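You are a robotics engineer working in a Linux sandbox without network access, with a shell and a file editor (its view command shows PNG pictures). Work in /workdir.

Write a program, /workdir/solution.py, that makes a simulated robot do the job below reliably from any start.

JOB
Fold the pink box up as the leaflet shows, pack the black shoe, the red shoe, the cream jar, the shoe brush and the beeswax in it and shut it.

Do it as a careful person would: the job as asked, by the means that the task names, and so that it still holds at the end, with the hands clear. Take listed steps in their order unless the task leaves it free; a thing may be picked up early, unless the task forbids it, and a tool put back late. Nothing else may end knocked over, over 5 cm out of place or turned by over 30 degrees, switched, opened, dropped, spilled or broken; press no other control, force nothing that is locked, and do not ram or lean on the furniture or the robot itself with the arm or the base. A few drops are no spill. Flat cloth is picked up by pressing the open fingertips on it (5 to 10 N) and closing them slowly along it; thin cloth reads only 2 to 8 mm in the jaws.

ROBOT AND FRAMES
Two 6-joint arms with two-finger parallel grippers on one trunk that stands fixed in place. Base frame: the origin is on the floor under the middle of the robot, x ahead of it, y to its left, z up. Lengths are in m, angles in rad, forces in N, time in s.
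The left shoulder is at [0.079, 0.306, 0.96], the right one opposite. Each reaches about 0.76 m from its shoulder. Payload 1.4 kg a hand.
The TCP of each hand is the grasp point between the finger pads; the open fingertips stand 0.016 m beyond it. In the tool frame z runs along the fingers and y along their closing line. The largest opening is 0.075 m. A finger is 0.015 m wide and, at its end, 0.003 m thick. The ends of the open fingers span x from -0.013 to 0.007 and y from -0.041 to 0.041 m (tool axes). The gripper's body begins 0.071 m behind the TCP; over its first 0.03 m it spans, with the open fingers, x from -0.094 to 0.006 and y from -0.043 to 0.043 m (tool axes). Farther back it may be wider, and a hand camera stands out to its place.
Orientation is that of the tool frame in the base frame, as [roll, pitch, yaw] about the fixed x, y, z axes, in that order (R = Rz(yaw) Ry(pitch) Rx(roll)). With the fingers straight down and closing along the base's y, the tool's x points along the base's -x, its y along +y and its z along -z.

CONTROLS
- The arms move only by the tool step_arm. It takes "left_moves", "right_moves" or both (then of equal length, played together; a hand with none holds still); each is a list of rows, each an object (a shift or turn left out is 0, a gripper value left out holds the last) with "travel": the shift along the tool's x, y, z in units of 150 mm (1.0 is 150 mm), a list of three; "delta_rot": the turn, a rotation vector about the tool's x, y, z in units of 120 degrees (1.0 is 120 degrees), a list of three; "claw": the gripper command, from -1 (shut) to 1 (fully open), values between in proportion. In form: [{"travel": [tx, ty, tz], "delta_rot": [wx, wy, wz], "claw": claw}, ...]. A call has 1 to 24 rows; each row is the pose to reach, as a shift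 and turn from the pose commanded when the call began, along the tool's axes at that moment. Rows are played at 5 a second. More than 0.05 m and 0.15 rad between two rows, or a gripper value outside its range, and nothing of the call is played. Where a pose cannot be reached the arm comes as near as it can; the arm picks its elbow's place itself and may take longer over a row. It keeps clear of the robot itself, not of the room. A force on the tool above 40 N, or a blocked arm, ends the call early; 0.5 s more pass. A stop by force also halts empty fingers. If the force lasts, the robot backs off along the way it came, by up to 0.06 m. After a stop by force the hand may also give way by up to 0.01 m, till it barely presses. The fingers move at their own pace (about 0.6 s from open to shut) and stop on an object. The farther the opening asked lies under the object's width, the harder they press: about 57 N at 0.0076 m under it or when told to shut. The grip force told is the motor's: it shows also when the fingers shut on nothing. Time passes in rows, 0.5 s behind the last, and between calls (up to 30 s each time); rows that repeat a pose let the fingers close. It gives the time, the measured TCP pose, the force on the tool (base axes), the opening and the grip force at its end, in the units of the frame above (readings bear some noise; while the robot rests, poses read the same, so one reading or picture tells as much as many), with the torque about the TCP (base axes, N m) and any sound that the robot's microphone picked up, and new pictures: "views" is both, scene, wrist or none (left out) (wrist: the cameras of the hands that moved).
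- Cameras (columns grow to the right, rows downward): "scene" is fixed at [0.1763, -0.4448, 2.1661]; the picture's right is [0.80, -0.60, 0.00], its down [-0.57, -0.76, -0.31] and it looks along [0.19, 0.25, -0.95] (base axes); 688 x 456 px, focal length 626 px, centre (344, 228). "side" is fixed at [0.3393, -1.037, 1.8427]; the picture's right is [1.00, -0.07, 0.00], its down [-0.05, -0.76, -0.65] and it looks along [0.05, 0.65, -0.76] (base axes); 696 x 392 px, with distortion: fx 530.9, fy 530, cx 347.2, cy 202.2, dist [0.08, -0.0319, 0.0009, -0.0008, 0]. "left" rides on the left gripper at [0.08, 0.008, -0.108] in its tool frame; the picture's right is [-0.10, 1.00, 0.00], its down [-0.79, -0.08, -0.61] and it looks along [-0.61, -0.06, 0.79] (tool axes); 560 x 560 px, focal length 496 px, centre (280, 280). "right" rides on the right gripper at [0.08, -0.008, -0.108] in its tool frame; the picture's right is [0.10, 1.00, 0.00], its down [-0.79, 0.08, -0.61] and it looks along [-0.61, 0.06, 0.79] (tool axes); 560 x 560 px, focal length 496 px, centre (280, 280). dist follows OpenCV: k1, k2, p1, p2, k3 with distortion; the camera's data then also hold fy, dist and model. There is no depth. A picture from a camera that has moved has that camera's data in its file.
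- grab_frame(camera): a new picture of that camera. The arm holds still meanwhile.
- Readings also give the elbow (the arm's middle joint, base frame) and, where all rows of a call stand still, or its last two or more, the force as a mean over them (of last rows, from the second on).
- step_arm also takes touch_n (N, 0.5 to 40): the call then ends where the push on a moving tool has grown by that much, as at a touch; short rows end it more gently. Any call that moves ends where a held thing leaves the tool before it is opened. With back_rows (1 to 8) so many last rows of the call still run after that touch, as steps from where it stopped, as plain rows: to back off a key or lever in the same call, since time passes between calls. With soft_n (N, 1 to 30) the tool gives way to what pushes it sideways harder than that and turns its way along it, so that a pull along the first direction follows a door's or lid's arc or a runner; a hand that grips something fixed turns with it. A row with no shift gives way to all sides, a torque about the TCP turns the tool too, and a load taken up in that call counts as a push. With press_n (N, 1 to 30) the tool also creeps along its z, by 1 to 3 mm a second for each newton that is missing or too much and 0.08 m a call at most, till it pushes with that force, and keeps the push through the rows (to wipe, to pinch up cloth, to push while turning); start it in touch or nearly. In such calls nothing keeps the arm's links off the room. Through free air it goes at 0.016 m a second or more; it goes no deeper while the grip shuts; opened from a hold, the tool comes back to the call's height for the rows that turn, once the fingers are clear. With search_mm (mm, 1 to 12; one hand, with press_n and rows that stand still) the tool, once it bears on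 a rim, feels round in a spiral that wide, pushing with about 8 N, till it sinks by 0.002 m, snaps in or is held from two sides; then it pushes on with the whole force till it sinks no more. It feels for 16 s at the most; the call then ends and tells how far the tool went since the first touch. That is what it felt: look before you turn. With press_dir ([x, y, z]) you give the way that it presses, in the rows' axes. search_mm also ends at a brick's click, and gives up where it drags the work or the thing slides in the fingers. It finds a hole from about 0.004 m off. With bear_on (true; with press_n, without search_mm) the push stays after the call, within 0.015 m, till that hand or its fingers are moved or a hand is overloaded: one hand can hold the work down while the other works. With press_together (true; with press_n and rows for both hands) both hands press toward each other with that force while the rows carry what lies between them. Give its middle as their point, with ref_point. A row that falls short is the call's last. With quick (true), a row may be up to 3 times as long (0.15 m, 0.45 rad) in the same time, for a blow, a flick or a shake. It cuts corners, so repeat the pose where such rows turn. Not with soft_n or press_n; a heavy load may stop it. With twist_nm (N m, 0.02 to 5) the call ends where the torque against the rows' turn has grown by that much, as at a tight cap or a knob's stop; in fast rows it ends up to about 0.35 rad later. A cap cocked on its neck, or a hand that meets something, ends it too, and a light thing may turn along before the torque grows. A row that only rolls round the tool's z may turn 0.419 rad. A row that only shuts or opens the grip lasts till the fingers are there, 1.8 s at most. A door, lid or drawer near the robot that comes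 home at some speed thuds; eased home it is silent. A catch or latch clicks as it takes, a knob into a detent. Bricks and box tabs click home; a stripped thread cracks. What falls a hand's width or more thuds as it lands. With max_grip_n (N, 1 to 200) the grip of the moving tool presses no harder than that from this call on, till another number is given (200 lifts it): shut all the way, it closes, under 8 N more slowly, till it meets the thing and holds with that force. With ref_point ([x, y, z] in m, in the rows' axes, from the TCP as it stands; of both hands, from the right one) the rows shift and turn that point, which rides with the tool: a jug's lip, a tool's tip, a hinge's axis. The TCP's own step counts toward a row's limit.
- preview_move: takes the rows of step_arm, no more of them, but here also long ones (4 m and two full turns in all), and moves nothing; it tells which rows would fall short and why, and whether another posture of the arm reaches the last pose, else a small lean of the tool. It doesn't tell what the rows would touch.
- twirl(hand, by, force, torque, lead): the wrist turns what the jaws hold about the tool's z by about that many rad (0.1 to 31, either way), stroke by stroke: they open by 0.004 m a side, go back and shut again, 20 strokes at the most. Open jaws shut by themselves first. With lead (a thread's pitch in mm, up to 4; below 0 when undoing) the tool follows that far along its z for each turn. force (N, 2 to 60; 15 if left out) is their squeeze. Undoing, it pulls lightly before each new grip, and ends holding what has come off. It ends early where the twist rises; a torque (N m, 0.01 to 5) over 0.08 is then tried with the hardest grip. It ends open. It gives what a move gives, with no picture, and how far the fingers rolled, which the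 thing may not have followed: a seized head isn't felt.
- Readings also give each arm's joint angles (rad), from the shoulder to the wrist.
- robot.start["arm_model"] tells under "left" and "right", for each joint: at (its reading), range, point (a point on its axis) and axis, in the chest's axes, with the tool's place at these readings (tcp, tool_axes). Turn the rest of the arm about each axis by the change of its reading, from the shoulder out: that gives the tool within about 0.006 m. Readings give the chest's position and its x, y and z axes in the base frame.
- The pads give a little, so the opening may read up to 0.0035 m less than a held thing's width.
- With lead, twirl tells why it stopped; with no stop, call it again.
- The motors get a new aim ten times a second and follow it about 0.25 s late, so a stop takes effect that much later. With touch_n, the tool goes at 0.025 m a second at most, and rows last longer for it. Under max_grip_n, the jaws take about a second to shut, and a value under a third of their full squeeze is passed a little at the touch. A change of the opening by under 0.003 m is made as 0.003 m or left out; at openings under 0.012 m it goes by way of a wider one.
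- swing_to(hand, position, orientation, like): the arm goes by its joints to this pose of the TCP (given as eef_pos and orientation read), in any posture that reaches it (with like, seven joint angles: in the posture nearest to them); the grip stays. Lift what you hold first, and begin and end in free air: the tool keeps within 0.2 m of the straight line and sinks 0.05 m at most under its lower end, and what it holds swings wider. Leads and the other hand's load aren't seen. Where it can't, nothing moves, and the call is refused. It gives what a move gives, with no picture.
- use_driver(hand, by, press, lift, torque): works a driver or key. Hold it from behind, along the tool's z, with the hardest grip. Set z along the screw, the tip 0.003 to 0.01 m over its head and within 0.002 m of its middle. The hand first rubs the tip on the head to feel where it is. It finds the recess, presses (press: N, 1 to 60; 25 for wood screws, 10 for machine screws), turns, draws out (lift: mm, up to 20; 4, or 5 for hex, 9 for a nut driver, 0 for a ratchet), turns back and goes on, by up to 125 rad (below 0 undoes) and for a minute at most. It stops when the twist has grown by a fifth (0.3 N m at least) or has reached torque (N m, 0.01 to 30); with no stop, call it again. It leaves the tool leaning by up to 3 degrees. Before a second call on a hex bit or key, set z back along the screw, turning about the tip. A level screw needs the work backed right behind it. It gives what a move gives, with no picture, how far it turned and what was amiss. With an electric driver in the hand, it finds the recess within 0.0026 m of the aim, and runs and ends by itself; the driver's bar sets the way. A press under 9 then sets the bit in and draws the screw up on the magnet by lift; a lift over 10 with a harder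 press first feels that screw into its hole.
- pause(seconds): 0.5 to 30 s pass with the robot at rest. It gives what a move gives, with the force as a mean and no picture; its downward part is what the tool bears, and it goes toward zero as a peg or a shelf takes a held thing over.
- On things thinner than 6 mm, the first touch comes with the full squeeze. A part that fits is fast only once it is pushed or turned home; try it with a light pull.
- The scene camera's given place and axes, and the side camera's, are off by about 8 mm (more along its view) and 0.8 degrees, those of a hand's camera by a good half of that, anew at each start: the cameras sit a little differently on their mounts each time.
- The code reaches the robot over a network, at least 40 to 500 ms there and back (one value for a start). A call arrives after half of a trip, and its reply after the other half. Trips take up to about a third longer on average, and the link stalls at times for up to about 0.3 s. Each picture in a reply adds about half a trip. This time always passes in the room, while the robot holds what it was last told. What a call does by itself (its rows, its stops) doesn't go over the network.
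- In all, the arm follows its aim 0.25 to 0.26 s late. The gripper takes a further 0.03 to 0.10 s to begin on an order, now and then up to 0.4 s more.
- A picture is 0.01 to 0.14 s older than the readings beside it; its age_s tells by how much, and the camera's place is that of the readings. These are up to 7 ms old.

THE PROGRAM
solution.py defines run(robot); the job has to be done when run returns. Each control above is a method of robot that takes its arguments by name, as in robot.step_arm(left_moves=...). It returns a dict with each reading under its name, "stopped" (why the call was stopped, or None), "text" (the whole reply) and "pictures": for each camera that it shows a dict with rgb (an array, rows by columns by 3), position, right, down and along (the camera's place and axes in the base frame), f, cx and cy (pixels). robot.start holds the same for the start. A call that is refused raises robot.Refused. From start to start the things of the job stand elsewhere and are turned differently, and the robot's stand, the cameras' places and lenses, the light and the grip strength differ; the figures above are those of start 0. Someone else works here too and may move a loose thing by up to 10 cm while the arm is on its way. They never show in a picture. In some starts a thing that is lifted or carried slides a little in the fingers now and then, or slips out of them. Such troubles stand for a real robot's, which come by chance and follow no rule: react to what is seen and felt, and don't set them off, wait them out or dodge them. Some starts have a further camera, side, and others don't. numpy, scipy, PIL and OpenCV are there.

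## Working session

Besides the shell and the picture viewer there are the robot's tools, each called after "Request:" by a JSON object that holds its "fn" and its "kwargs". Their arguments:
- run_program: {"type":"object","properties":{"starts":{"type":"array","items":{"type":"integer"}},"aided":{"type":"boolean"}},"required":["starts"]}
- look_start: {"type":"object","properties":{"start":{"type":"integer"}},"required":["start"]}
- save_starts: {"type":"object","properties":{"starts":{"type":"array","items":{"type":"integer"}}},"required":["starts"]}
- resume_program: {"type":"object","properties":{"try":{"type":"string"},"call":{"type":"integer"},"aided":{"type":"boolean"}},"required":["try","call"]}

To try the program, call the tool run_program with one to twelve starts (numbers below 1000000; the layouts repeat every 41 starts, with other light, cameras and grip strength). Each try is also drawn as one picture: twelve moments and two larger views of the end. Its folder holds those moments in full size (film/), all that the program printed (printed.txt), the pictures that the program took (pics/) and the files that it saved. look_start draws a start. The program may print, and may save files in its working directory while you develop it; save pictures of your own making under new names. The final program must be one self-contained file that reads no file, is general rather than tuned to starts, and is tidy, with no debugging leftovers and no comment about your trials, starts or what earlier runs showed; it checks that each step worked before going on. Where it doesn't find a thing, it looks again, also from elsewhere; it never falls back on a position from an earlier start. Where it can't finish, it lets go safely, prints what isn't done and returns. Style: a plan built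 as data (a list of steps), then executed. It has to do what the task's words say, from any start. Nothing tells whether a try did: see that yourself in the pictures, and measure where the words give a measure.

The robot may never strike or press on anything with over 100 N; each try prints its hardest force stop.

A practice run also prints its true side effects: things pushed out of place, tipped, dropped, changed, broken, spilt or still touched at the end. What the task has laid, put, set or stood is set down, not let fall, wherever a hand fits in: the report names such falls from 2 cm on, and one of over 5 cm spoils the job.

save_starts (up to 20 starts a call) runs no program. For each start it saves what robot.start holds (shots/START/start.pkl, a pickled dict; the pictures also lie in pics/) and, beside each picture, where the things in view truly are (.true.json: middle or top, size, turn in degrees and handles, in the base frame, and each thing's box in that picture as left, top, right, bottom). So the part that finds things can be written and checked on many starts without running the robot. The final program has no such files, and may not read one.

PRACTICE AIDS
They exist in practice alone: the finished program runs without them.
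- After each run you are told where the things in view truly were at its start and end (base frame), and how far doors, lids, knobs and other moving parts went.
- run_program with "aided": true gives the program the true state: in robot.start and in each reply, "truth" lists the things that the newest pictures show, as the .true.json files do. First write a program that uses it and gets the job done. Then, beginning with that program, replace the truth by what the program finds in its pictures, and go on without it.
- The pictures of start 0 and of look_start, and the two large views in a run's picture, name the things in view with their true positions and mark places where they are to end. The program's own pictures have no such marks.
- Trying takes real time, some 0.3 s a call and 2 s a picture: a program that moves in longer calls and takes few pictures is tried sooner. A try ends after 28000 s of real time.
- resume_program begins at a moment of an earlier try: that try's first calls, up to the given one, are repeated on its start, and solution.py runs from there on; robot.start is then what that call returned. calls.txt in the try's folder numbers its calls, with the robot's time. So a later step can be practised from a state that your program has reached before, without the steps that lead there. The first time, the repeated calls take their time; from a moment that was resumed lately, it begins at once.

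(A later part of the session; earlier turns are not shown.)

```bash
cd /workdir; cat t0.py; cat t3.py; cat e4.py; cat shots/21/pics/000_scene.true.json 2>/dev/null | head -c 5000; ls shots/21 shots/21/pics
```

```text
from lib0 import *
import pickle
from scipy.optimize import least_squares
from scipy.ndimage import map_coordinates
def pink(rgb):
    a=cv2.GaussianBlur(rgb.astype(np.float32),(0,0),0.7); return (a[...,0]-a[...,1])/(a[...,0]+a[...,1]+10), a.sum(2)/3
def cam(pic): return np.array(pic['position']),np.c_[pic['right'],pic['down'],pic['along']]
def proj(pic,p,R,X):
    c=(X-p)@R; return c[:,:2]/c[:,2:]*pic['f']+[pic['cx'],pic['cy']]
HALF=[(0,-158.8),(118,-158.8),(119,-118),(162,-118),(162.5,-67),(162.5,63),(162,110),(120,110),(147,135),(147,225),(117,237),(112,269),(0,269)]
def outline(H): H=np.array(H,float); return np.r_[H,(H*[-1,1])[::-1]]
def samples(P,step=3):
    X=[];N=[]
    for a,b in zip(P,np.roll(P,-1,0)):
        L=np.linalg.norm(b-a)
        if L<6: continue
        for t in np.arange(2.5,L-2,step): X.append(a+(b-a)*t/L); N.append(np.array([b[1]-a[1],a[0]-b[0]])/L)
    return np.array(X),np.array(N)
def fit(pic,o,B,P,ranges=(40,25,14,8,5,4),sig=(0.01,0.06)):
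    pk,br=pink(pic['rgb']); p0,R0=cam(pic); p0=B.T@(p0-o); R0=B.T@R0; R0=Rot.from_matrix(R0).as_matrix()
    X,N=samples(P); X=np.c_[X,np.full(len(X),3)]/1000; N=np.c_[N,0*N[:,0]]; x=np.zeros(6)
    X[:,2]=np.where(((p0-X)*N).sum(1)>0,0,0.003)
    pose=lambda x:(p0+x[:3],Rot.from_rotvec(x[3:]).as_matrix()@R0)
    for rg in ranges:
        u=proj(pic,*pose(x),X); t=proj(pic,*pose(x),X+np.cross([0,0,1],N)*1e-4)-u; n=np.c_[t[:,1],-t[:,0]]; n/=np.linalg.norm(n,axis=1)[:,None]
        n*=np.sign(((proj(pic,*pose(x),X+N*1e-4)-u)*n).sum(1))[:,None]
        s=np.arange(-rg-3,rg+3.1,0.5); g=u[:,None]+n[:,None]*s[None,:,None]
        v=map_coordinates(pk,[g[...,1],g[...,0]],order=1,cval=np.nan); w=map_coordinates(br,[g[...,1],g[...,0]],order=1)
        d=v[:,:-4]-v[:,4:]; d=d[:,2:-2]; d[(w[:,8:]<95)|(w[:,:-8]<95)|np.isnan(d)]=0; ss=s[4:-4]
        k=d.argmax(1); i=np.arange(len(k)); ok=(d[i,k]>0.05)&(k>0)&(k<len(ss)-1); k=np.clip(k,1,len(ss)-2)
        a,b_,c=d[i,k-1],d[i,k],d[i,k+1]; off=ss[k]+0.25*(a-c)/np.minimum(a-2*b_+c,-1e-9); tg=(u+n*off[:,None])[ok]
        f=lambda x:np.r_[((proj(pic,*pose(x),X[ok])-tg)*n[ok]).sum(1),x[:3]/sig[0]*2,x[3:]/sig[1]*2]
        r=least_squares(f,x,loss='cauchy',f_scale=max(1,rg/6),x_scale=0.01); x=r.x
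    res=r.fun[:-6]; return pose(x),x,ok.sum(),np.median(abs(res)),np.linalg.inv(r.jac.T@r.jac)
def rect(pic,p,R,k=4):
    gx,gy=np.meshgrid(np.arange(-180*k,180*k)/k,np.arange(-175*k,285*k)/k); X=np.c_[gx.ravel(),gy.ravel(),np.full(gx.size,3)]/1000
    u=proj(pic,p,R,X).astype(np.float32).reshape(*gx.shape,2); d=np.linalg.norm(X-p,axis=1).reshape(gx.shape)
    return cv2.remap(pic['rgb'],u[...,0],u[...,1],cv2.INTER_CUBIC),d,np.degrees(np.arccos((p[2]-0.003)/d))
if __name__=='__main__':
    import os
    P=outline(HALF); S=0;W=0
    for run in ('036_start18','036_start13'):
        for v in pickle.load(open(f'runs/{run}/views.pkl','rb')):
            o=np.array([*v['box']['top'][:2],0.74]); B=Rz(v['box']['yaw']); (p,R),x,n,m,C=fit(v['pic'],o,B,P)
            print(v['h'],np.round(x[:3]*1000,1),np.round(np.degrees(x[3:]),1),n,round(m,2))
            if m<0.9 and n>70 and v['h']!='scene':
                I,d,a=rect(v['pic'],p,R); g=I.mean(2); ok=cv2.erode(cv2.morphologyEx((g>95).astype(np.uint8),cv2.MORPH_CLOSE,np.ones((25,25))),np.ones((15,15)))
                w=ok*np.exp(-(a/30)**2)/d**2; S=S+I*w[...,None]; W=W+w
    T=(S/(W[...,None]+1e-9)).astype(np.uint8); cv2.imwrite('v/tpl.png',T[::-1,:,::-1])
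from lib0 import *
import pickle; HANDS=('left','right')
from scipy.optimize import least_squares
D=pickle.load(open('v/poses.pkl','rb'))
def grav(h,q):
    def U(q):
        p,R,L=fk(h,q,True); return 9.81*(1.3*(L[0][2]+L[1][2])/2+1.0*(L[1][2]+L[2][2])/2+0.45*L[2][2]+0.4*L[3][2]+0.75*(p+R@[-0.03,0,-0.1])[2])
    return np.array([(U(q+1e-5*np.eye(7)[j])-U(q))/1e-5 for j in JI])
for run in (D[:28],D[29:57]):
  for mode in ('off','off+mount','off+mount+grav'):
    vs=[v for v in run if v['q']<0.45]
    def f(x,raw=False):
        o=np.array([*vs[0]['box']['top'][:2],0.74])+np.r_[x[0:2],0]; B=Rz(vs[0]['box']['yaw']+np.degrees(x[2])); res=[x[:2]/5e-4,[x[2]/0.006]]; E=[]
        for k,h in enumerate(HANDS):
            y=x[3+18*k:21+18*k]; res+=[y[:6]/0.04,y[6:9]/(0.004 if 'mount' in mode else 1e-6),y[9:12]/(0.008 if 'mount' in mode else 1e-6),y[12:]/(np.array([.005,.005,.005,.05,.05,.05]) if 'grav' in mode else 1e-7)]
            for v in vs:
                if v['h']!=h: continue
                q=np.array(v['r'][h+'_joint angles']); p0,R0=np.array(v['r'][h+'_eef_pos']),rpy(v['r'][h+'_orientation']); q=ik(h,p0,R0)[0]
                cp,cR=R0.T@(v['cam'][0]-p0),R0.T@Rot.from_matrix(v['cam'][1]).as_matrix()
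                if 'g' not in v: v['g']=grav(h,q)
                q[JI]+=y[:6]-y[12:]*v['g']; p,R=fk(h,q); P=B.T@(p+R@(cp+y[6:9])-o); Q=B.T@R@Rot.from_rotvec(y[9:12]).as_matrix()@cR
                e=np.r_[v['pose'][0]-P,Rot.from_matrix(v['pose'][1]@Q.T).as_rotvec()]; E.append(np.r_[e[:3]*1000,np.degrees(e[3:])])
                C=v['C']+np.diag([1e-6]*3+[2e-5]*3); res.append(np.linalg.solve(np.linalg.cholesky(C),e))
        return np.array(E) if raw else np.concatenate(res)
    r=least_squares(f,np.zeros(39),x_scale=0.01,loss='soft_l1'); x=r.x
    print(mode,'cost',round(r.cost),'med|e|',np.median(abs(f(x,True)),0).round(2))
    for k in range(2):
        y=x[3+18*k:21+18*k]; print('   off',np.degrees(y[:6]).round(1),'mount',(y[6:9]*1000).round(1),np.degrees(y[9:12]).round(2),'c',y[12:].round(4))
print('sd',np.median([np.sqrt(np.diag(v['C']))*[1e3,1e3,1e3,57,57,57] for v in D],0).round(2))
def run(robot):
    b=Bot(robot); park(b,'left'); f=Flap(b,'right','SL',(-121.5,0),(-1,0),41); print(f.sg)
    X=-20; r=np.radians; V=(0,0,-28)
    f.seat(X,66,V,z=60); t0=f.t0; g=56
    for Ts,w in (((6,11),20),((8,14,19),10),((8,14,19,23),6)):
        f.go(f.at(X,3,t0,g,V,c=0),max_grip_n=12); f.go(f.at(X,3,t0,g,V,c=0)); f.show('sq'); g=f.g
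        for T in Ts: f.go(f.at(X,3,t0+T,g,(0,0,-28+T*.3),c=0))
        f.show('up'); b.take(robot.pause(seconds=w)); f.show('held')
        if w==20: b.look('right')
        f.go(f.at(X,3,t0+T,66,(0,0,-20))); f.go(f.at(X,3,t0,66,V)); f.show('rel'); g=56
    f.go(f.at(X,3,t0,66),f.at(X,40,t0,66))
    f.__init__(b,'right','SL',(-121.5,0),(-1,0),41,f.sg); f.dt=t0+3
    if b.now('SL')<6: return
    f.go(f.ato(60,40,-55,16)); f.go(f.ato(55,10,-55,16)); f.go(f.ato(55,0,-55,16,(0,0,-2)),step=0.005); f.show('tab'); z0=f.to[2]
    f.go(f.ato(30,z0+0.5,-55,16,(-2,0,0)),step=0.005); f.show('under'); b.look('right')
    f.go(f.atc(30,29,3,c=0),max_grip_n=200,step=0.004); f.show('clamp')
    for th in (50,70,90,110,130):
        f.go(*[f.atc(a,29 if th==50 else 14,3,(0,0,-2),c=0) for a in np.linspace(th-20,th,4)]); f.show('th%d'%th)
        back=th-20
        f.go(f.atc(th,29 if th==50 else 14,10),f.atc(back,29 if th==50 else 14,34)); f.show('  rel')
        b.take(robot.pause(seconds=4)); f.show('  4s')
        f.go(f.atc(back,14,30)); f.go(f.atc(back,14,3,c=0))
    f.go(f.atc(back,14,34)); b.look('right')
{"time_s": 0.0, "things": [{"name": "pink box", "centre": [0.353, -0.163, 0.741], "size": [0.243, 0.138, 0.003], "yaw": -4.0, "tilt": 0, "foot_top_z": [0.74, 0.743], "box": [308, 151, 386, 269]}, {"name": "black shoe", "centre": [0.452, 0.184, 0.755], "size": [0.045, 0.112, 0.03], "yaw": 130.0, "tilt": 0, "foot_top_z": [0.74, 0.77]}, {"name": "pink box inside", "top": [0.353, -0.161, 0.743], "size": [0.216, 0.101], "yaw": -4.0}, {"name": "red shoe", "centre": [0.195, 0.19, 0.755], "size": [0.045, 0.112, 0.03], "yaw": 11.0, "tilt": 0, "foot_top_z": [0.74, 0.77], "box": [144, 263, 200, 284]}, {"name": "cream jar", "centre": [0.241, -0.394, 0.755], "size": [0.044, 0.044, 0.03], "yaw":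 174.0, "tilt": 0, "foot_top_z": [0.74, 0.77], "box": [447, 254, 471, 277]}, {"name": "shoe brush", "centre": [0.505, -0.409, 0.753], "size": [0.026, 0.085, 0.026], "yaw": 174.0, "tilt": 0, "foot_top_z": [0.74, 0.766], "box": [446, 135, 487, 153]}, {"name": "beeswax", "centre": [0.355, -0.457, 0.751], "size": [0.05, 0.03, 0.022], "yaw": -112.0, "tilt": 0, "foot_top_z": [0.74, 0.762], "box": [475, 201, 504, 225]}, {"name": "orange last forepart", "centre": [0.276, -0.595, 0.767], "size": [0.055, 0.097, 0.055], "yaw": -90.0, "tilt": 0, "foot_top_z": [0.74, 0.795], "box": [543, 231, 571, 268]}, {"name": "red last forepart", "centre": [0.277, -0.68, 0.767], "size": [0.058, 0.105, 0.055], "yaw": -90.0, "tilt": 0, "foot_top_z": [0.74, 0.795], "box": [585, 232, 598, 250]}, {"name": "pink box left lid wing", "centre": [0.233, 0.023, 0.741], "handles": [[0.224, 0.032, 0.741]], "moves": "turns", "axis": [0.07, 1.0, 0.0], "pivot": [0.248, 0.019, 0.741], "now": 0.0, "shut_open": [90.0, 0.0], "box": [234, 251, 285, 270]}, {"name": "pink box left back ear", "centre": [0.218, -0.064, 0.741], "handles": [[0.227, -0.048, 0.741]], "moves": "turns", "axis": [1.0, -0.07, 0.0], "pivot": [0.215, -0.088, 0.741], "now": 0.0, "shut_open": [90.0, 0.0], "box": [284, 260, 309, 280]}, {"name": "pink box lid", "centre": [0.365, 0.011, 0.741], "moves": "turns", "axis": [1.0, -0.07, 0.0], "pivot": [0.361, -0.053, 0.741], "now": -0.0, "shut_open": [90.0, 0.0], "box": [228, 148, 304, 257]}, {"name": "pink box back wall", "centre": [0.359, -0.073, 0.741], "moves": "turns", "axis": [1.0, -0.07, 0.0], "pivot": [0.358, -0.094, 0.741], "now": -0.0, "shut_open": [90.0, 0.0], "box": [287, 149, 323, 261]}, {"name": "green last forepart", "centre": [0.276, -0.765, 0.767], "size": [0.053, 0.093, 0.055], "yaw": -90.0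, "tilt": 0, "foot_top_z": [0.74, 0.795]}, {"name": "pink box lid flap", "centre": [0.37, 0.091, 0.741], "handles": [[0.371, 0.1, 0.741]], "moves": "turns", "axis": [1.0, -0.07, 0.0], "pivot": [0.369, 0.075, 0.741], "now": 0.0, "shut_open": [90.0, 0.0], "box": [213, 212, 231, 246]}, {"name": "pink box left side", "centre": [0.211, -0.153, 0.741], "moves": "turns", "axis": [0.07, 1.0, 0.0], "pivot": [0.232, -0.155, 0.741], "now": 0.0, "shut_open": [90.0, 0.0], "box": [306, 261, 373, 289]}]}shots/21:
pics
start.pkl

shots/21/pics:
000_left.json
000_left.png
000_left.true.json
000_right.json
000_right.png
000_right.true.json
000_scene.json
000_scene.png
000_scene.true.json
000_side.json
000_side.png
000_side.true.json
```

View /workdir/start0/pics/000_scene.png

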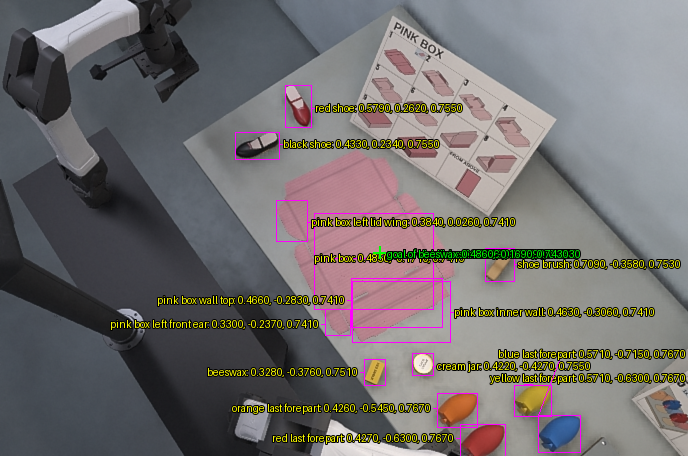

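```bash
cd /workdir; cat > top.py <<'E'
from t0 import *
import sys
ns=list(map(int,sys.argv[1:])); T=[]
for n in ns:
    s=pickle.load(open(f'shots/{n}/start.pkl','rb')); pic=s['pictures']['scene']; p,R=cam(pic)
    gx,gy=np.meshgrid(np.arange(0.95,0.0,-0.004),np.arange(0.6,-0.8,-0.004),indexing='ij'); X=np.c_[gx.ravel(),gy.ravel(),np.full(gx.size,.74)]
    u=proj(pic,p,R,X).astype(np.float32).reshape(*gx.shape,2); I=cv2.remap(pic['rgb'],u[...,0],u[...,1],cv2.INTER_LINEAR)
    for y in (.3,-.3): cv2.circle(I,(int((.6-y)/.004),int((.95-.06)/.004)),int(.53/.004),(0,255,0),1)
    for x in (.2,.4,.6): cv2.line(I,(0,int((.95-x)/.004)),(10,int((.95-x)/.004)),(255,255,0),1)
    cv2.putText(I,str(n),(5,18),0,.6,(255,255,0),2); T.append(I)
while len(T)%5: T.append(T[0]*0)
cv2.imwrite('v/a.png',np.vstack([np.hstack(T[i:i+5]) for i in range(0,len(T),5)])[...,::-1])
E
python3 top.py $(seq 0 19)
```

```text
(no output)
```

View /workdir/v/a.png

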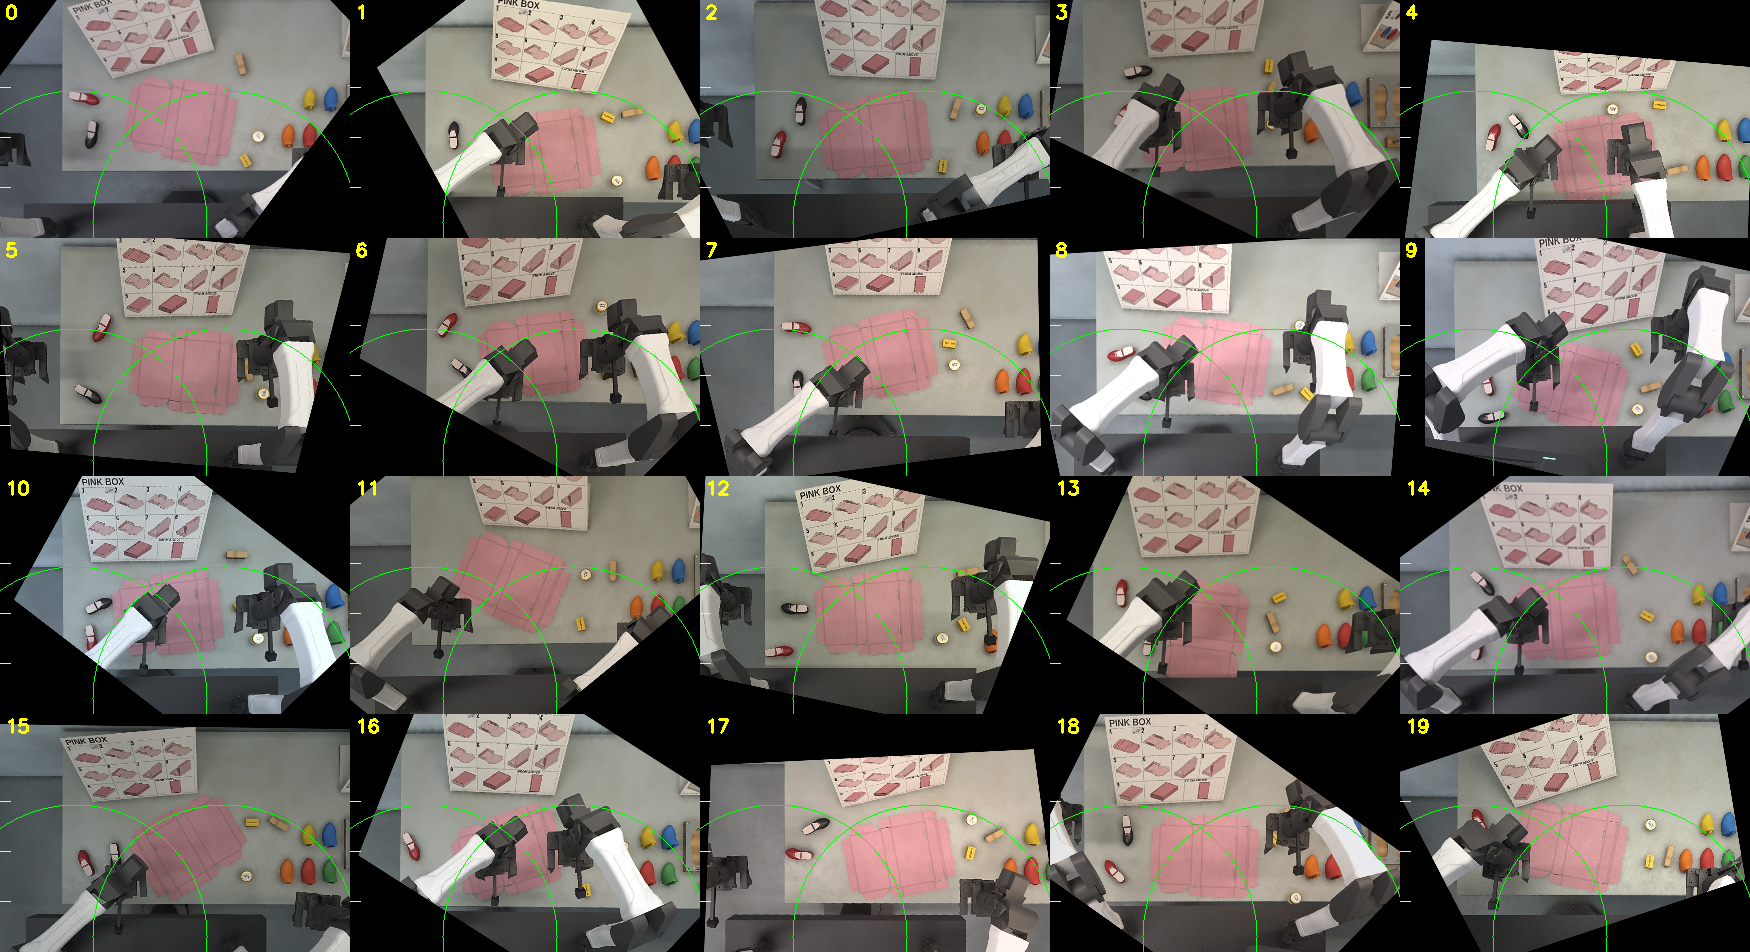

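```bash
cd /workdir; python3 - <<'E'
import json,glob
zs=set()
for n in range(60):
    for t in json.load(open(f'shots/{n}/pics/000_scene.true.json'))['things']:
        if t['name']=='pink box': zs.add(tuple(t['foot_top_z']))
print(zs)
import pickle
print({tuple(pickle.load(open(f'shots/{n}/start.pkl','rb'))['chest position']) for n in range(6)})
names={}
for n in range(41):
  for c in ('scene','side','left','right'):
    try:
      for t in json.load(open(f'shots/{n}/pics/000_{c}.true.json'))['things']: names.setdefault(t['name'],set()).add(n)
    except FileNotFoundError: pass
print({k:len(v) for k,v in names.items()})
E
cat > e8.py <<'E'
def run(robot):
    b=Bot(robot); park(b,'left'); park(b,'right'); rng=np.random.default_rng(1); D=[]
    def rec(h,kind,qc,qs):
        D.append(dict(h=h,kind=kind,qc=qc,qs=qs,q=np.array(b.r[h+'_joint angles']),p=b.pose(h),W=np.r_[b.r[h+'_ft_force'],b.r[h+'_wrist_torque']],t=b.r['time']))
    for k in range(7):
        q0={}
        for h in HANDS:
            s=-SIGN[h]
            while True:
                p=np.array([rng.uniform(.25,.48),s*rng.uniform(.17,.35),rng.uniform(.87,.93)]); R=Rx(rng.uniform(-35,35))@Ry(rng.uniform(-25,10))@Rz(rng.uniform(-90,90))@DOWN
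                q,m=ik(h,p,R)
                if m>0.2: break
            try: b.swing(h,p,R)
            except robot.Refused as e: print(e); continue
            q0[h]=q; rec(h,'swing',q,None)
        for i in range(9):
            P={}; Q={}
            for h in q0:
                q=q0[h].copy(); q[JI]+=rng.choice([-1,1],6)*np.array([.03,.03,.03,.06,.06,.06])*rng.uniform(.2,1,6); Q[h]=(ik(h,*b.cmd[h])[0],q)
                n=(3,6,12)[i%3]; P[h]=[(*fk(h,Q[h][0]+(q-Q[h][0])*(j+1)/n),1) for j in range(n)]
            b.play(P)
            for h in q0: rec(h,'n%d'%n,Q[h][1],Q[h][0])
            if i==8:
                b.take(robot.pause(seconds=3))
                for h in q0: rec(h,'pause',Q[h][1],Q[h][0])
    import pickle; pickle.dump(D,open('moves.pkl','wb'))
E
./mk.sh lib2.py e8.py
```

```text
{(0.74, 0.743)}
{(0.0002, 0.0, 0.9601), (-0.0001, 0.0002, 0.96), (-0.0001, -0.0001, 0.9598), (-0.0, 0.0002, 0.9601), (0.0002, 0.0002, 0.96), (0.0002, 0.0, 0.9599)}
{'pink box': 41, 'black shoe': 41, 'pink box inside': 41, 'red shoe': 41, 'cream jar': 41, 'shoe brush': 41, 'beeswax': 41, 'red last forepart': 21, 'orange last forepart': 30, 'green last forepart': 12, 'yellow last forepart': 2, 'blue last forepart': 1, 'pink box inner wall': 23, 'pink box left front ear': 26, 'pink box left lid wing': 25, 'pink box wall top': 23, 'pink box lid flap': 23, 'pink box lid': 28, 'pink box back wall': 30, 'pink box left back ear': 27, 'pink box right lid wing': 11, 'pink box right back ear': 11, 'pink box front wall': 23, 'pink box right front ear': 15, 'pink box left side': 26, 'pink box right side': 8}
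```

Request:
{"fn": "run_program", "kwargs": {"starts": [21,5], "aided": true}}

```text
start 21: the program ran to its end; ended at 175 s after 86 calls; force stops 0; side effects: none; picture: runs/037_start21/film.png
truly, at the start (base frame, m): pink box middle [0.353, -0.163, 0.741], turned -4.0 degrees; black shoe middle [0.452, 0.184, 0.755], turned 130.0 degrees; pink box inside top [0.353, -0.161, 0.743], turned -4.0 degrees; red shoe middle [0.195, 0.19, 0.755], turned 11.0 degrees; cream jar middle [0.241, -0.394, 0.755], turned 174.0 degrees; shoe brush middle [0.505, -0.409, 0.753], turned 174.0 degrees; beeswax middle [0.355, -0.457, 0.751], turned -112.0 degrees; orange last forepart middle [0.276, -0.595, 0.767], turned -90.0 degrees; red last forepart middle [0.277, -0.68, 0.767], turned -90.0 degrees; pink box left lid wing middle [0.233, 0.023, 0.741], turned to 0.0 degrees (shut 90.0, open 0.0); pink box left back ear middle [0.218, -0.064, 0.741], turned to 0.0 degrees (shut 90.0, open 0.0); pink box lid middle [0.365, 0.011, 0.741], turned to -0.0 degrees (shut 90.0, open 0.0); pink box back wall middle [0.359, -0.073, 0.741], turned to -0.0 degrees (shut 90.0, open 0.0); green last forepart middle [0.276, -0.765, 0.767], turned -90.0 degrees; pink box lid flap middle [0.37, 0.091, 0.741], turned to 0.0 degrees (shut 90.0, open 0.0); pink box left side middle [0.211, -0.153, 0.741], turned to 0.0 degrees (shut 90.0, open 0.0)
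truly, at the end (base frame, m): pink box middle [0.353, -0.163, 0.741], turned -4.0 degrees; black shoe middle [0.452, 0.184, 0.755], turned 130.0 degrees; pink box inside top [0.353, -0.161, 0.743], turned -4.0 degrees; red shoe middle [0.195, 0.19, 0.755], turned 11.0 degrees; cream jar middle [0.241, -0.394, 0.755], turned 174.0 degrees; shoe brush middle [0.505, -0.409, 0.753], turned 174.0 degrees; beeswax middle [0.355, -0.457, 0.751], turned -112.0 degrees; pink box inner wall middle [0.344, -0.299, 0.741], turned to 0.0 degrees (shut 90.0, open 0.0); pink box wall top middle [0.346, -0.276, 0.741], turned to -0.0 degrees (shut 90.0, open 0.0); pink box front wall middle [0.347, -0.252, 0.741], turned to -0.0 degrees (shut 90.0, open 0.0); pink box right front ear middle [0.489, -0.263, 0.741], turned to 0.0 degrees (shut 90.0, open 0.0); pink box lid flap middle [0.37, 0.091, 0.741], turned to 0.0 degrees (shut 90.0, open 0.0); pink box left front ear middle [0.206, -0.244, 0.741], turned to 0.0 degrees (shut 90.0, open 0.0); pink box left lid wing middle [0.233, 0.023, 0.741], turned to 0.0 degrees (shut 90.0, open 0.0); pink box right side middle [0.495, -0.172, 0.741], turned to 0.0 degrees (shut 90.0, open 0.0); pink box left side middle [0.211, -0.153, 0.741], turned to 0.0 degrees (shut 90.0, open 0.0)
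truly, parts that move: pink box left lid wing turns from 90 (shut) to 0 (open) degrees: 0 at the start, 0 to 0 on the way, 0 at the end; pink box left back ear turns from 90 (shut) to 0 (open) degrees: 0 at the start, 0 to 0 on the way, 0 at the end; pink box lid turns from 90 (shut) to 0 (open) degrees: -0 at the start, -0 to -0 on the way, -0 at the end; pink box back wall turns from 90 (shut) to 0 (open) degrees: -0 at the start, -0 to -0 on the way, -0 at the end; pink box lid flap turns from 90 (shut) to 0 (open) degrees: 0 at the start, 0 to 0 on the way, 0 at the end; pink box left side turns from 90 (shut) to 0 (open) degrees: 0 at the start, 0 to 0 on the way, 0 at the end; pink box inner wall turns from 90 (shut) to 0 (open) degrees: 0 at the start, 0 to 0 on the way, 0 at the end; pink box wall top turns from 90 (shut) to 0 (open) degrees: -0 at the start, -0 to -0 on the way, -0 at the end
  !! right hand out of reach, approached as far as the arm can: row 6 (row 6: the arm would meet the robot's body; short by 0.002 m and 0.052 rad)
  !! right hand out of reach, approached as far as the arm can: row 6 (row 6: the arm would meet the robot's body; short by 0.003 m and 0.017 rad)

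start 5: the program ran to its end; ended at 168 s after 86 calls; force stops 0; side effects: none; picture: runs/037_start5/film.png
truly, at the start (base frame, m): pink box middle [0.401, -0.195, 0.741], turned -4.0 degrees; black shoe middle [0.306, 0.242, 0.755], turned 152.0 degrees; pink box inside top [0.401, -0.193, 0.743], turned -4.0 degrees; red shoe middle [0.562, 0.193, 0.755], turned 60.0 degrees; cream jar middle [0.313, -0.436, 0.755], turned -3.0 degrees; shoe brush middle [0.404, -0.375, 0.753], turned 107.0 degrees; beeswax middle [0.498, -0.437, 0.751], turned -26.0 degrees; pink box left front ear middle [0.253, -0.276, 0.741], turned to 0.0 degrees (shut 90.0, open 0.0); pink box wall top middle [0.393, -0.308, 0.741], turned to -0.0 degrees (shut 90.0, open 0.0); pink box inner wall middle [0.391, -0.331, 0.741], turned to 0.0 degrees (shut 90.0, open 0.0); pink box front wall middle [0.394, -0.284, 0.741], turned to -0.0 degrees (shut 90.0, open 0.0); pink box left side middle [0.259, -0.184, 0.741], turned to 0.0 degrees (shut 90.0, open 0.0); orange last forepart middle [0.326, -0.545, 0.767], turned -90.0 degrees; pink box left back ear middle [0.266, -0.096, 0.741], turned to 0.0 degrees (shut 90.0, open 0.0); pink box right front ear middle [0.536, -0.296, 0.741], turned to 0.0 degrees (shut 90.0, open 0.0); pink box back wall middle [0.407, -0.105, 0.741], turned to -0.0 degrees (shut 90.0, open 0.0)
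truly, at the end (base frame, m): pink box middle [0.401, -0.195, 0.741], turned -4.0 degrees; black shoe middle [0.306, 0.242, 0.755], turned 152.0 degrees; pink box inside top [0.401, -0.193, 0.743], turned -4.0 degrees; red shoe middle [0.562, 0.193, 0.755], turned 60.0 degrees; cream jar middle [0.313, -0.436, 0.755], turned -3.0 degrees; shoe brush middle [0.404, -0.375, 0.753], turned 107.0 degrees; beeswax middle [0.498, -0.437, 0.751], turned -26.0 degrees; pink box wall top middle [0.393, -0.308, 0.741], turned to -0.0 degrees (shut 90.0, open 0.0); pink box inner wall middle [0.391, -0.331, 0.741], turned to 0.0 degrees (shut 90.0, open 0.0); pink box front wall middle [0.394, -0.284, 0.741], turned to -0.0 degrees (shut 90.0, open 0.0); pink box left front ear middle [0.253, -0.276, 0.741], turned to 0.0 degrees (shut 90.0, open 0.0); pink box left side middle [0.259, -0.184, 0.741], turned to 0.0 degrees (shut 90.0, open 0.0); pink box right front ear middle [0.536, -0.296, 0.741], turned to 0.0 degrees (shut 90.0, open 0.0); pink box back wall middle [0.407, -0.105, 0.741], turned to -0.0 degrees (shut 90.0, open 0.0); pink box left lid wing middle [0.282, -0.009, 0.741], turned to 0.0 degrees (shut 90.0, open 0.0); pink box right side middle [0.543, -0.205, 0.741], turned to 0.0 degrees (shut 90.0, open 0.0)
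truly, parts that move: pink box left front ear turns from 90 (shut) to 0 (open) degrees: 0 at the start, 0 to 0 on the way, 0 at the end; pink box wall top turns from 90 (shut) to 0 (open) degrees: -0 at the start, -0 to -0 on the way, -0 at the end; pink box inner wall turns from 90 (shut) to 0 (open) degrees: 0 at the start, 0 to 0 on the way, 0 at the end; pink box front wall turns from 90 (shut) to 0 (open) degrees: -0 at the start, -0 to -0 on the way, -0 at the end; pink box left side turns from 90 (shut) to 0 (open) degrees: 0 at the start, 0 to 0 on the way, 0 at the end; pink box left back ear turns from 90 (shut) to 0 (open) degrees: 0 at the start, 0 to 0 on the way, 0 at the end; pink box right front ear turns from 90 (shut) to 0 (open) degrees: 0 at the start, 0 to 0 on the way, 0 at the end; pink box back wall turns from 90 (shut) to 0 (open) degrees: -0 at the start, -0 to -0 on the way, -0 at the end
  !! right hand out of reach, approached as far as the arm can: row 6 (row 6: the arm would meet the robot's body; short by 0.002 m and 0.07 rad)
  !! right hand out of reach, approached as far as the arm can: row 6 (row 6: the arm would meet the robot's body; short by 0.004 m and 0.017 rad)
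```

```bash
cd /workdir; cat > t5.py <<'E'
from lib0 import *
import pickle
from PIL import Image, ImageDraw
im=Image.new('RGB',(1500,900),'white'); dr=ImageDraw.Draw(im); row=0
for run in ('037_start21','037_start5'):
    D=pickle.load(open(f'runs/{run}/moves.pkl','rb'))
    for h in ('left','right'):
        d=[x for x in D if x['h']==h]; E=[];
        for x in d:
            q=ik(h,*x['p'])[0]; e=(x['qc']-q)[JI]; tau=jac(h,q).T@x['W']; E.append(np.r_[e,tau,(q-x['q'])[JI]])
            for j in range(6):
                dq=0.09 if x['qs'] is None else (x['qc']-x['qs'])[JI][j]/(1 if j<3 else 2)
                X=j*250+115+dq*1300; Y=row*225+112-e[j]*(4000 if j<3 else 2000)
                dr.ellipse([X-2,Y-2,X+2,Y+2],fill={'swing':'black','n3':'red','n6':'green','n12':'blue','pause':'orange'}[x['kind']])
        for j in range(6):
            dr.line([j*250,row*225+112,j*250+240,row*225+112],fill='gray'); dr.line([j*250+115,row*225,j*250+115,row*225+220],fill='gray')
            for k in (-80,-40,40,80): dr.line([j*250+110,row*225+112+k,j*250+120,row*225+112+k],fill='gray')
        row+=1; E=np.array(E)
        print(run,h,'slope tau/e',[round(np.polyfit(E[:,j],E[:,6+j],1)[0],1) for j in range(6)],'res',np.array([np.std(E[:,j]+E[:,6+j]/STIFF[j]) for j in range(6)]),'mean',np.array([np.mean(E[:,j]+E[:,6+j]/STIFF[j]) for j in range(6)]),'q diff',E[:,12:].std(0))
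im.save('v/a.png')
E
python3 t5.py
```

```text
037_start21 left slope tau/e [np.float64(0.8), np.float64(7.7), np.float64(-45.4), np.float64(-1.0), np.float64(-1.2), np.float64(0.9)] res [0.007  0.0069 0.0087 0.0479 0.0132 0.0118] mean [-0.001  -0.     -0.0006  0.0046 -0.0009  0.0022] q diff [0.0008 0.001  0.0011 0.0011 0.0009 0.0012]
037_start21 right slope tau/e [np.float64(0.5), np.float64(3.8), np.float64(-70.1), np.float64(-0.0), np.float64(-3.5), np.float64(-0.7)] res [0.0091 0.0069 0.0071 0.0375 0.0105 0.0144] mean [ 0.0022  0.0002  0.0014  0.0074  0.0034 -0.0046] q diff [0.0008 0.0012 0.001  0.0011 0.0009 0.0009]
037_start5 left slope tau/e [np.float64(-5.2), np.float64(7.9), np.float64(-24.7), np.float64(0.5), np.float64(-5.8), np.float64(-1.8)] res [0.0066 0.0061 0.0094 0.0469 0.0122 0.0091] mean [-0.0019 -0.001  -0.0012 -0.0045  0.0021  0.0015] q diff [0.0008 0.0008 0.0011 0.001  0.0009 0.0011]
037_start5 right slope tau/e [np.float64(1.0), np.float64(-3.5), np.float64(-57.3), np.float64(5.7), np.float64(-2.2), np.float64(-1.5)] res [0.0101 0.0066 0.0064 0.0336 0.0121 0.0156] mean [ 0.0026 -0.0012  0.0001  0.0014  0.     -0.0059] q diff [0.0009 0.0009 0.001  0.001  0.0009 0.0009]
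```

View /workdir/v/a.png

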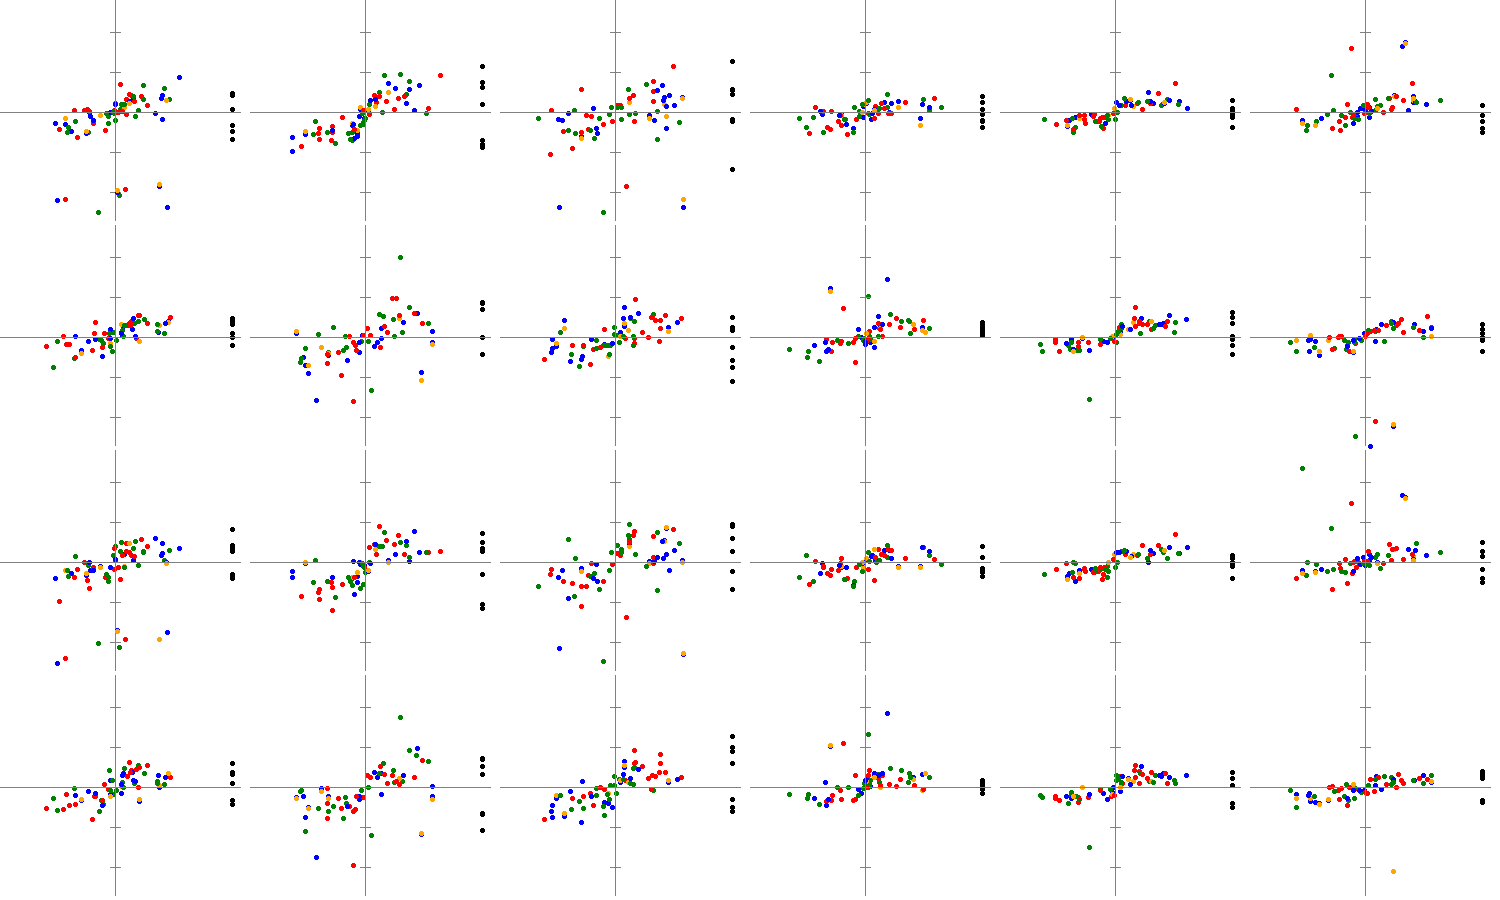

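```bash
cd /workdir; cat > t6.py <<'E'
from lib0 import *
import pickle
np.set_printoptions(precision=1)
D=pickle.load(open(f'runs/037_start21/moves.pkl','rb'))
d=[x for x in D if x['h']=='left'][:24]
for x in d:
    h='left'; q=ik(h,*x['p'])[0]; e=(x['qc']-q)[JI]; tau=jac(h,q).T@x['W']
    print(x['kind'].ljust(5),'dq',np.zeros(6) if x['qs'] is None else np.round((x['qc']-x['qs'])[JI]*1000),'e',np.round(e*1000,1),'-tau/K',np.round(-tau/STIFF*1000),x['W'][:3])
E
python3 t6.py
```

```text
swing dq [0. 0. 0. 0. 0. 0.] e [ 4.1  6.1 12.5 -7.5  6.  -4.8] -tau/K [  3.   1.  -3. -27. -11.   9.] [-0.8  0.7  0.7]
n3    dq [ 13. -18.  30. -58. -47.  38.] e [ 4.  -1.3  2.7 -7.9 -1.6  6.5] -tau/K [-2. -1.  4. 22.  7.  4.] [ 1.2 -0.4 -0.4]
n6    dq [-20.  -4.  -3.  99.  71. -90.] e [-5.1 -3.4  1.2  0.5  3.1 -9.1] -tau/K [ -0.   1.  -1. -12.   1.  -4.] [-0.7 -0.2  0.4]
n12   dq [-19.  -6. -44. -66. -37.  95.] e [-1.1 -5.5 -1.8 -1.3 -1.2  3.9] -tau/K [  0.  -4.  -6. -23.   6.   3.] [-0.8  0.1 -0.7]
n3    dq [ 20.  49.  45. -27.  67.   1.] e [  3.9   0.8  11.3 -11.3   9.2   0.1] -tau/K [ -1.   2.   0. -11.  -2.   4.] [-0.4 -0.3  0.8]
n6    dq [  0. -10. -12.  35. -12. -74.] e [ 2.1 -7.  -1.7  2.2 -2.8 -4.6] -tau/K [ 2. -2. -2.  1. -1. -7.] [-0.1  0.4 -0.6]
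n12   dq [ 14.  -0. -40. -28. -61.   0.] e [ 3.2 -1.7 -2.1 -6.  -3.   0.8] -tau/K [  4.  -4.  -8. -32.  -5.   0.] [-1.4  0.8 -0.7]
n3    dq [-21. -26.   4. -13. -31. -20.] e [ 0.6 -7.2  1.7 -3.8 -1.4 -2.5] -tau/K [ -2.  -9. -10. -23.  22. -11.] [-1.1 -0.7 -2.2]
n6    dq [ 38.  32.  10. 117.  80.  24.] e [5.9 4.4 5.7 2.5 6.4 3.1] -tau/K [  4.   1.  -2. -17. -12.   6.] [-0.6  1.   0.4]
n12   dq [-38.  -3.  38. -37.  28.  75.] e [-3.2  0.7  3.6 -1.5  2.9  4.9] -tau/K [-5. -0.  8. 51. 14. -2.] [ 2.4 -1.1 -0.8]
pause dq [-38.  -3.  38. -37.  28.  75.] e [-1.7  1.2  1.8 -1.7  2.7  5.6] -tau/K [-0. -1. -1. -0.  4.  3.] [ 0.1  0.  -0.3]
swing dq [0. 0. 0. 0. 0. 0.] e [  4.7   1.9  -2.3  -4.2  -1.3 -10.1] -tau/K [  9.  -4. -15. -74. -20.  -4.] [-3.   2.4 -0.3]
n3    dq [ 15. -25. -21. -53. -47.  41.] e [ 2.7 -3.6 -4.3 -8.6 -3.8  1.1] -tau/K [-0. -4.  2. 26.  5.  2.] [ 1.4 -0.3 -1.1]
n6    dq [  4.  15.  49.  34.  11. -22.] e [ 0.5  9.2 -2.6  8.6  3.5 -0.3] -tau/K [  8.  -5. -10. -41. -18.   3.] [-1.1  2.  -0.7]
n12   dq [-46.  38. -35.  37.   7.  -2.] e [-2.8  0.3 -0.5 -0.5  3.2  1.7] -tau/K [-13.  -1.   7.  44.  39.  -2.] [ 1.1 -2.9 -0.7]
n3    dq [ 11. -35.  15.   5.  -3. -51.] e [ 4.5 -6.9  4.2 -0.8 -0.7 -8.4] -tau/K [-7.  3. 13. 66. 13.  1.] [ 2.7 -1.9 -0.1]
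n6    dq [ 42. -10. -16. -79. -10.  17.] e [ 3.1 -5.2 -6.6 -2.7 -3.6  0.6] -tau/K [  1.  -3.  -5. -19.   2.  -2.] [-0.8  0.4 -0.5]
n12   dq [-34.  24.  37.  99.  99. -11.] e [-4.8  6.   2.9  2.2  5.3 -2.5] -tau/K [-3.  1.  2.  6.  9. -3.] [ 0.1 -0.7  0.2]
n3    dq [ -1.   8. -49. -85. -33.  60.] e [ -0.3   4.1   0.4 -10.8  -2.3   6. ] -tau/K [ 0.  0.  4. 18. -0.  7.] [ 1.2  0.  -0.1]
n6    dq [  0. -23.  12.  17. -64.  19.] e [ -2.2  -7.9   3.4   1.6 -10.1   2.9] -tau/K [-2.  2.  2.  8. -3.  2.] [ 0.1 -0.4  0.3]
n12   dq [-11. -10.  27.   3. -10. -76.] e [-1.  -3.3 -1.   4.4 -1.6 -6.8] -tau/K [  2.   2.   3.  10. -10.   3.] [0.7 0.2 0.5]
pause dq [-11. -10.  27.   3. -10. -76.] e [-0.8 -2.8 -1.6  4.7 -1.5 -6.6] -tau/K [-6.  1.  5. 25. 18. -5.] [ 0.6 -1.4  0. ]
swing dq [0. 0. 0. 0. 0. 0.] e [-7.  -8.   4.3  4.6 -7.9  3.3] -tau/K [-3.  4. 15. 79. 13. -7.] [ 2.8 -1.6  0.6]
n3    dq [-29.  25.  30.  21.  35. -31.] e [-6.4  3.4  5.2 -1.   4.3 -2.7] -tau/K [-2.  2.  4. 10. 12. -5.] [ 0.3 -0.9  0.7]
```

```bash
cd /workdir; python3 - <<'E'
import pickle,cv2,numpy as np
V=pickle.load(open('runs/036_start18/views.pkl','rb'))
I=[cv2.resize(V[i]['pic']['rgb'],(420,420),interpolation=cv2.INTER_AREA) for i in (1,5,17)]
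cv2.imwrite('v/a.png',np.hstack(I)[...,::-1])
E
```

```text
(no output)
```

View /workdir/v/a.png

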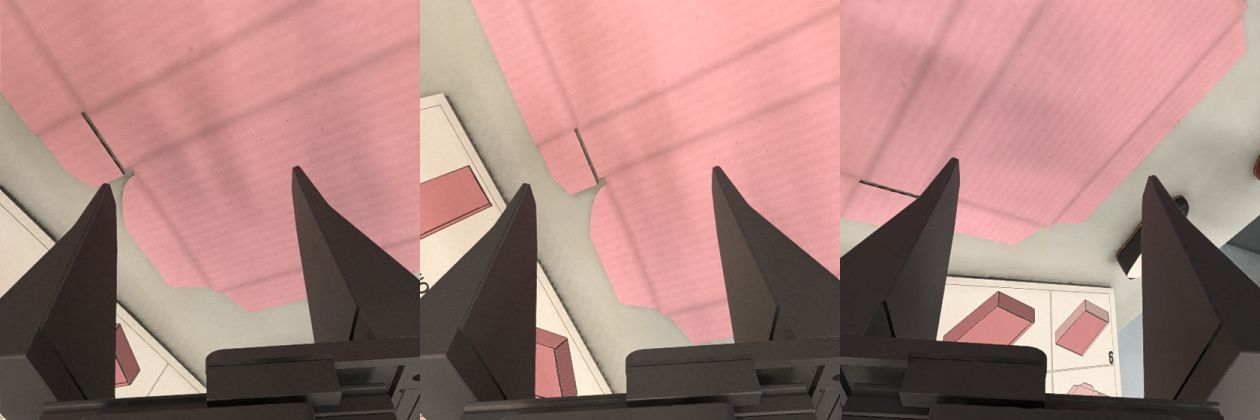

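```bash
cd /workdir; cat > t7.py <<'E'
from t0 import *
import json
S={}
for n in range(60):
    s=pickle.load(open(f'shots/{n}/start.pkl','rb')); T={t['name']:t for t in json.load(open(f'shots/{n}/pics/000_scene.true.json'))['things']}
    b=T['pink box inside']; o=np.array([*b['top'][:2],.74]); B=Rz(b['yaw'])
    for c in ('scene','left','right'):
        pic=s['pictures'][c]; a=cv2.GaussianBlur(pic['rgb'].astype(np.float32),(0,0),1); p,R=cam(pic)
        g=np.mgrid[-.3:.3:.01,-.3:.4:.01].reshape(2,-1).T; X=o+np.c_[g,0*g[:,0]]@B.T; u=proj(pic,p,R,X); ok=(u>0).all(1)&(u[:,0]<a.shape[1]-1)&(u[:,1]<(a.shape[0]-1 if c=='scene' else 220))&((X-p)@R[:,2]>0)
        v=a[u[ok,1].astype(int),u[ok,0].astype(int)]; g=g[ok]; X=X[ok]
        ins=(abs(g[:,0])<.1)&(g[:,1]>-.12)&(g[:,1]<.22); out=((g[:,1]<-.19)|(g[:,1]>.3))&(X[:,0]>.33)&(X[:,0]<.58)
        for k,m in (('blank',ins),('table',out)):
            w=v[m]; w=w[w.sum(1)>200]
            if k=='blank': w=w[w[:,0]>1.12*w[:,1]]
            if len(w)>40: S.setdefault((c=='scene',k),[]).append(np.median(np.c_[(w[:,0]-w[:,1])/(w[:,0]+w[:,1]+10),(w[:,2]-w[:,1])/(w[:,2]+w[:,1]+10),w[:,0]],0))
        if c!='scene': S.setdefault((0,'finger'),[]).append([0,0,np.percentile(a[480:].max(2),75)])
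for k,v in S.items(): print(k,len(v),'\n',np.percentile(v,[0,5,50,95,100],axis=0).T.round(3))
E
python3 t7.py
```

```text
(True, 'blank') 60 
 [[  0.112   0.131   0.157   0.179   0.199]
 [ -0.03   -0.017   0.006   0.039   0.049]
 [139.945 153.063 178.965 233.122 240.679]]
(True, 'table') 60 
 [[ -0.037  -0.022   0.003   0.028   0.045]
 [ -0.071  -0.058  -0.037   0.      0.009]
 [127.369 133.956 159.893 194.536 212.497]]
(0, 'finger') 120 
 [[  0.      0.      0.      0.      0.   ]
 [  0.      0.      0.      0.      0.   ]
 [ 37.455  56.948  77.121 181.164 208.421]]
(False, 'blank') 68 
 [[  0.119   0.139   0.16    0.188   0.194]
 [ -0.027  -0.02    0.011   0.039   0.062]
 [130.61  149.171 179.063 229.553 248.377]]
(False, 'table') 53 
 [[ -0.027  -0.017   0.003   0.036   0.038]
 [ -0.071  -0.066  -0.037  -0.008   0.002]
 [115.846 126.455 158.303 195.796 205.38 ]]
```

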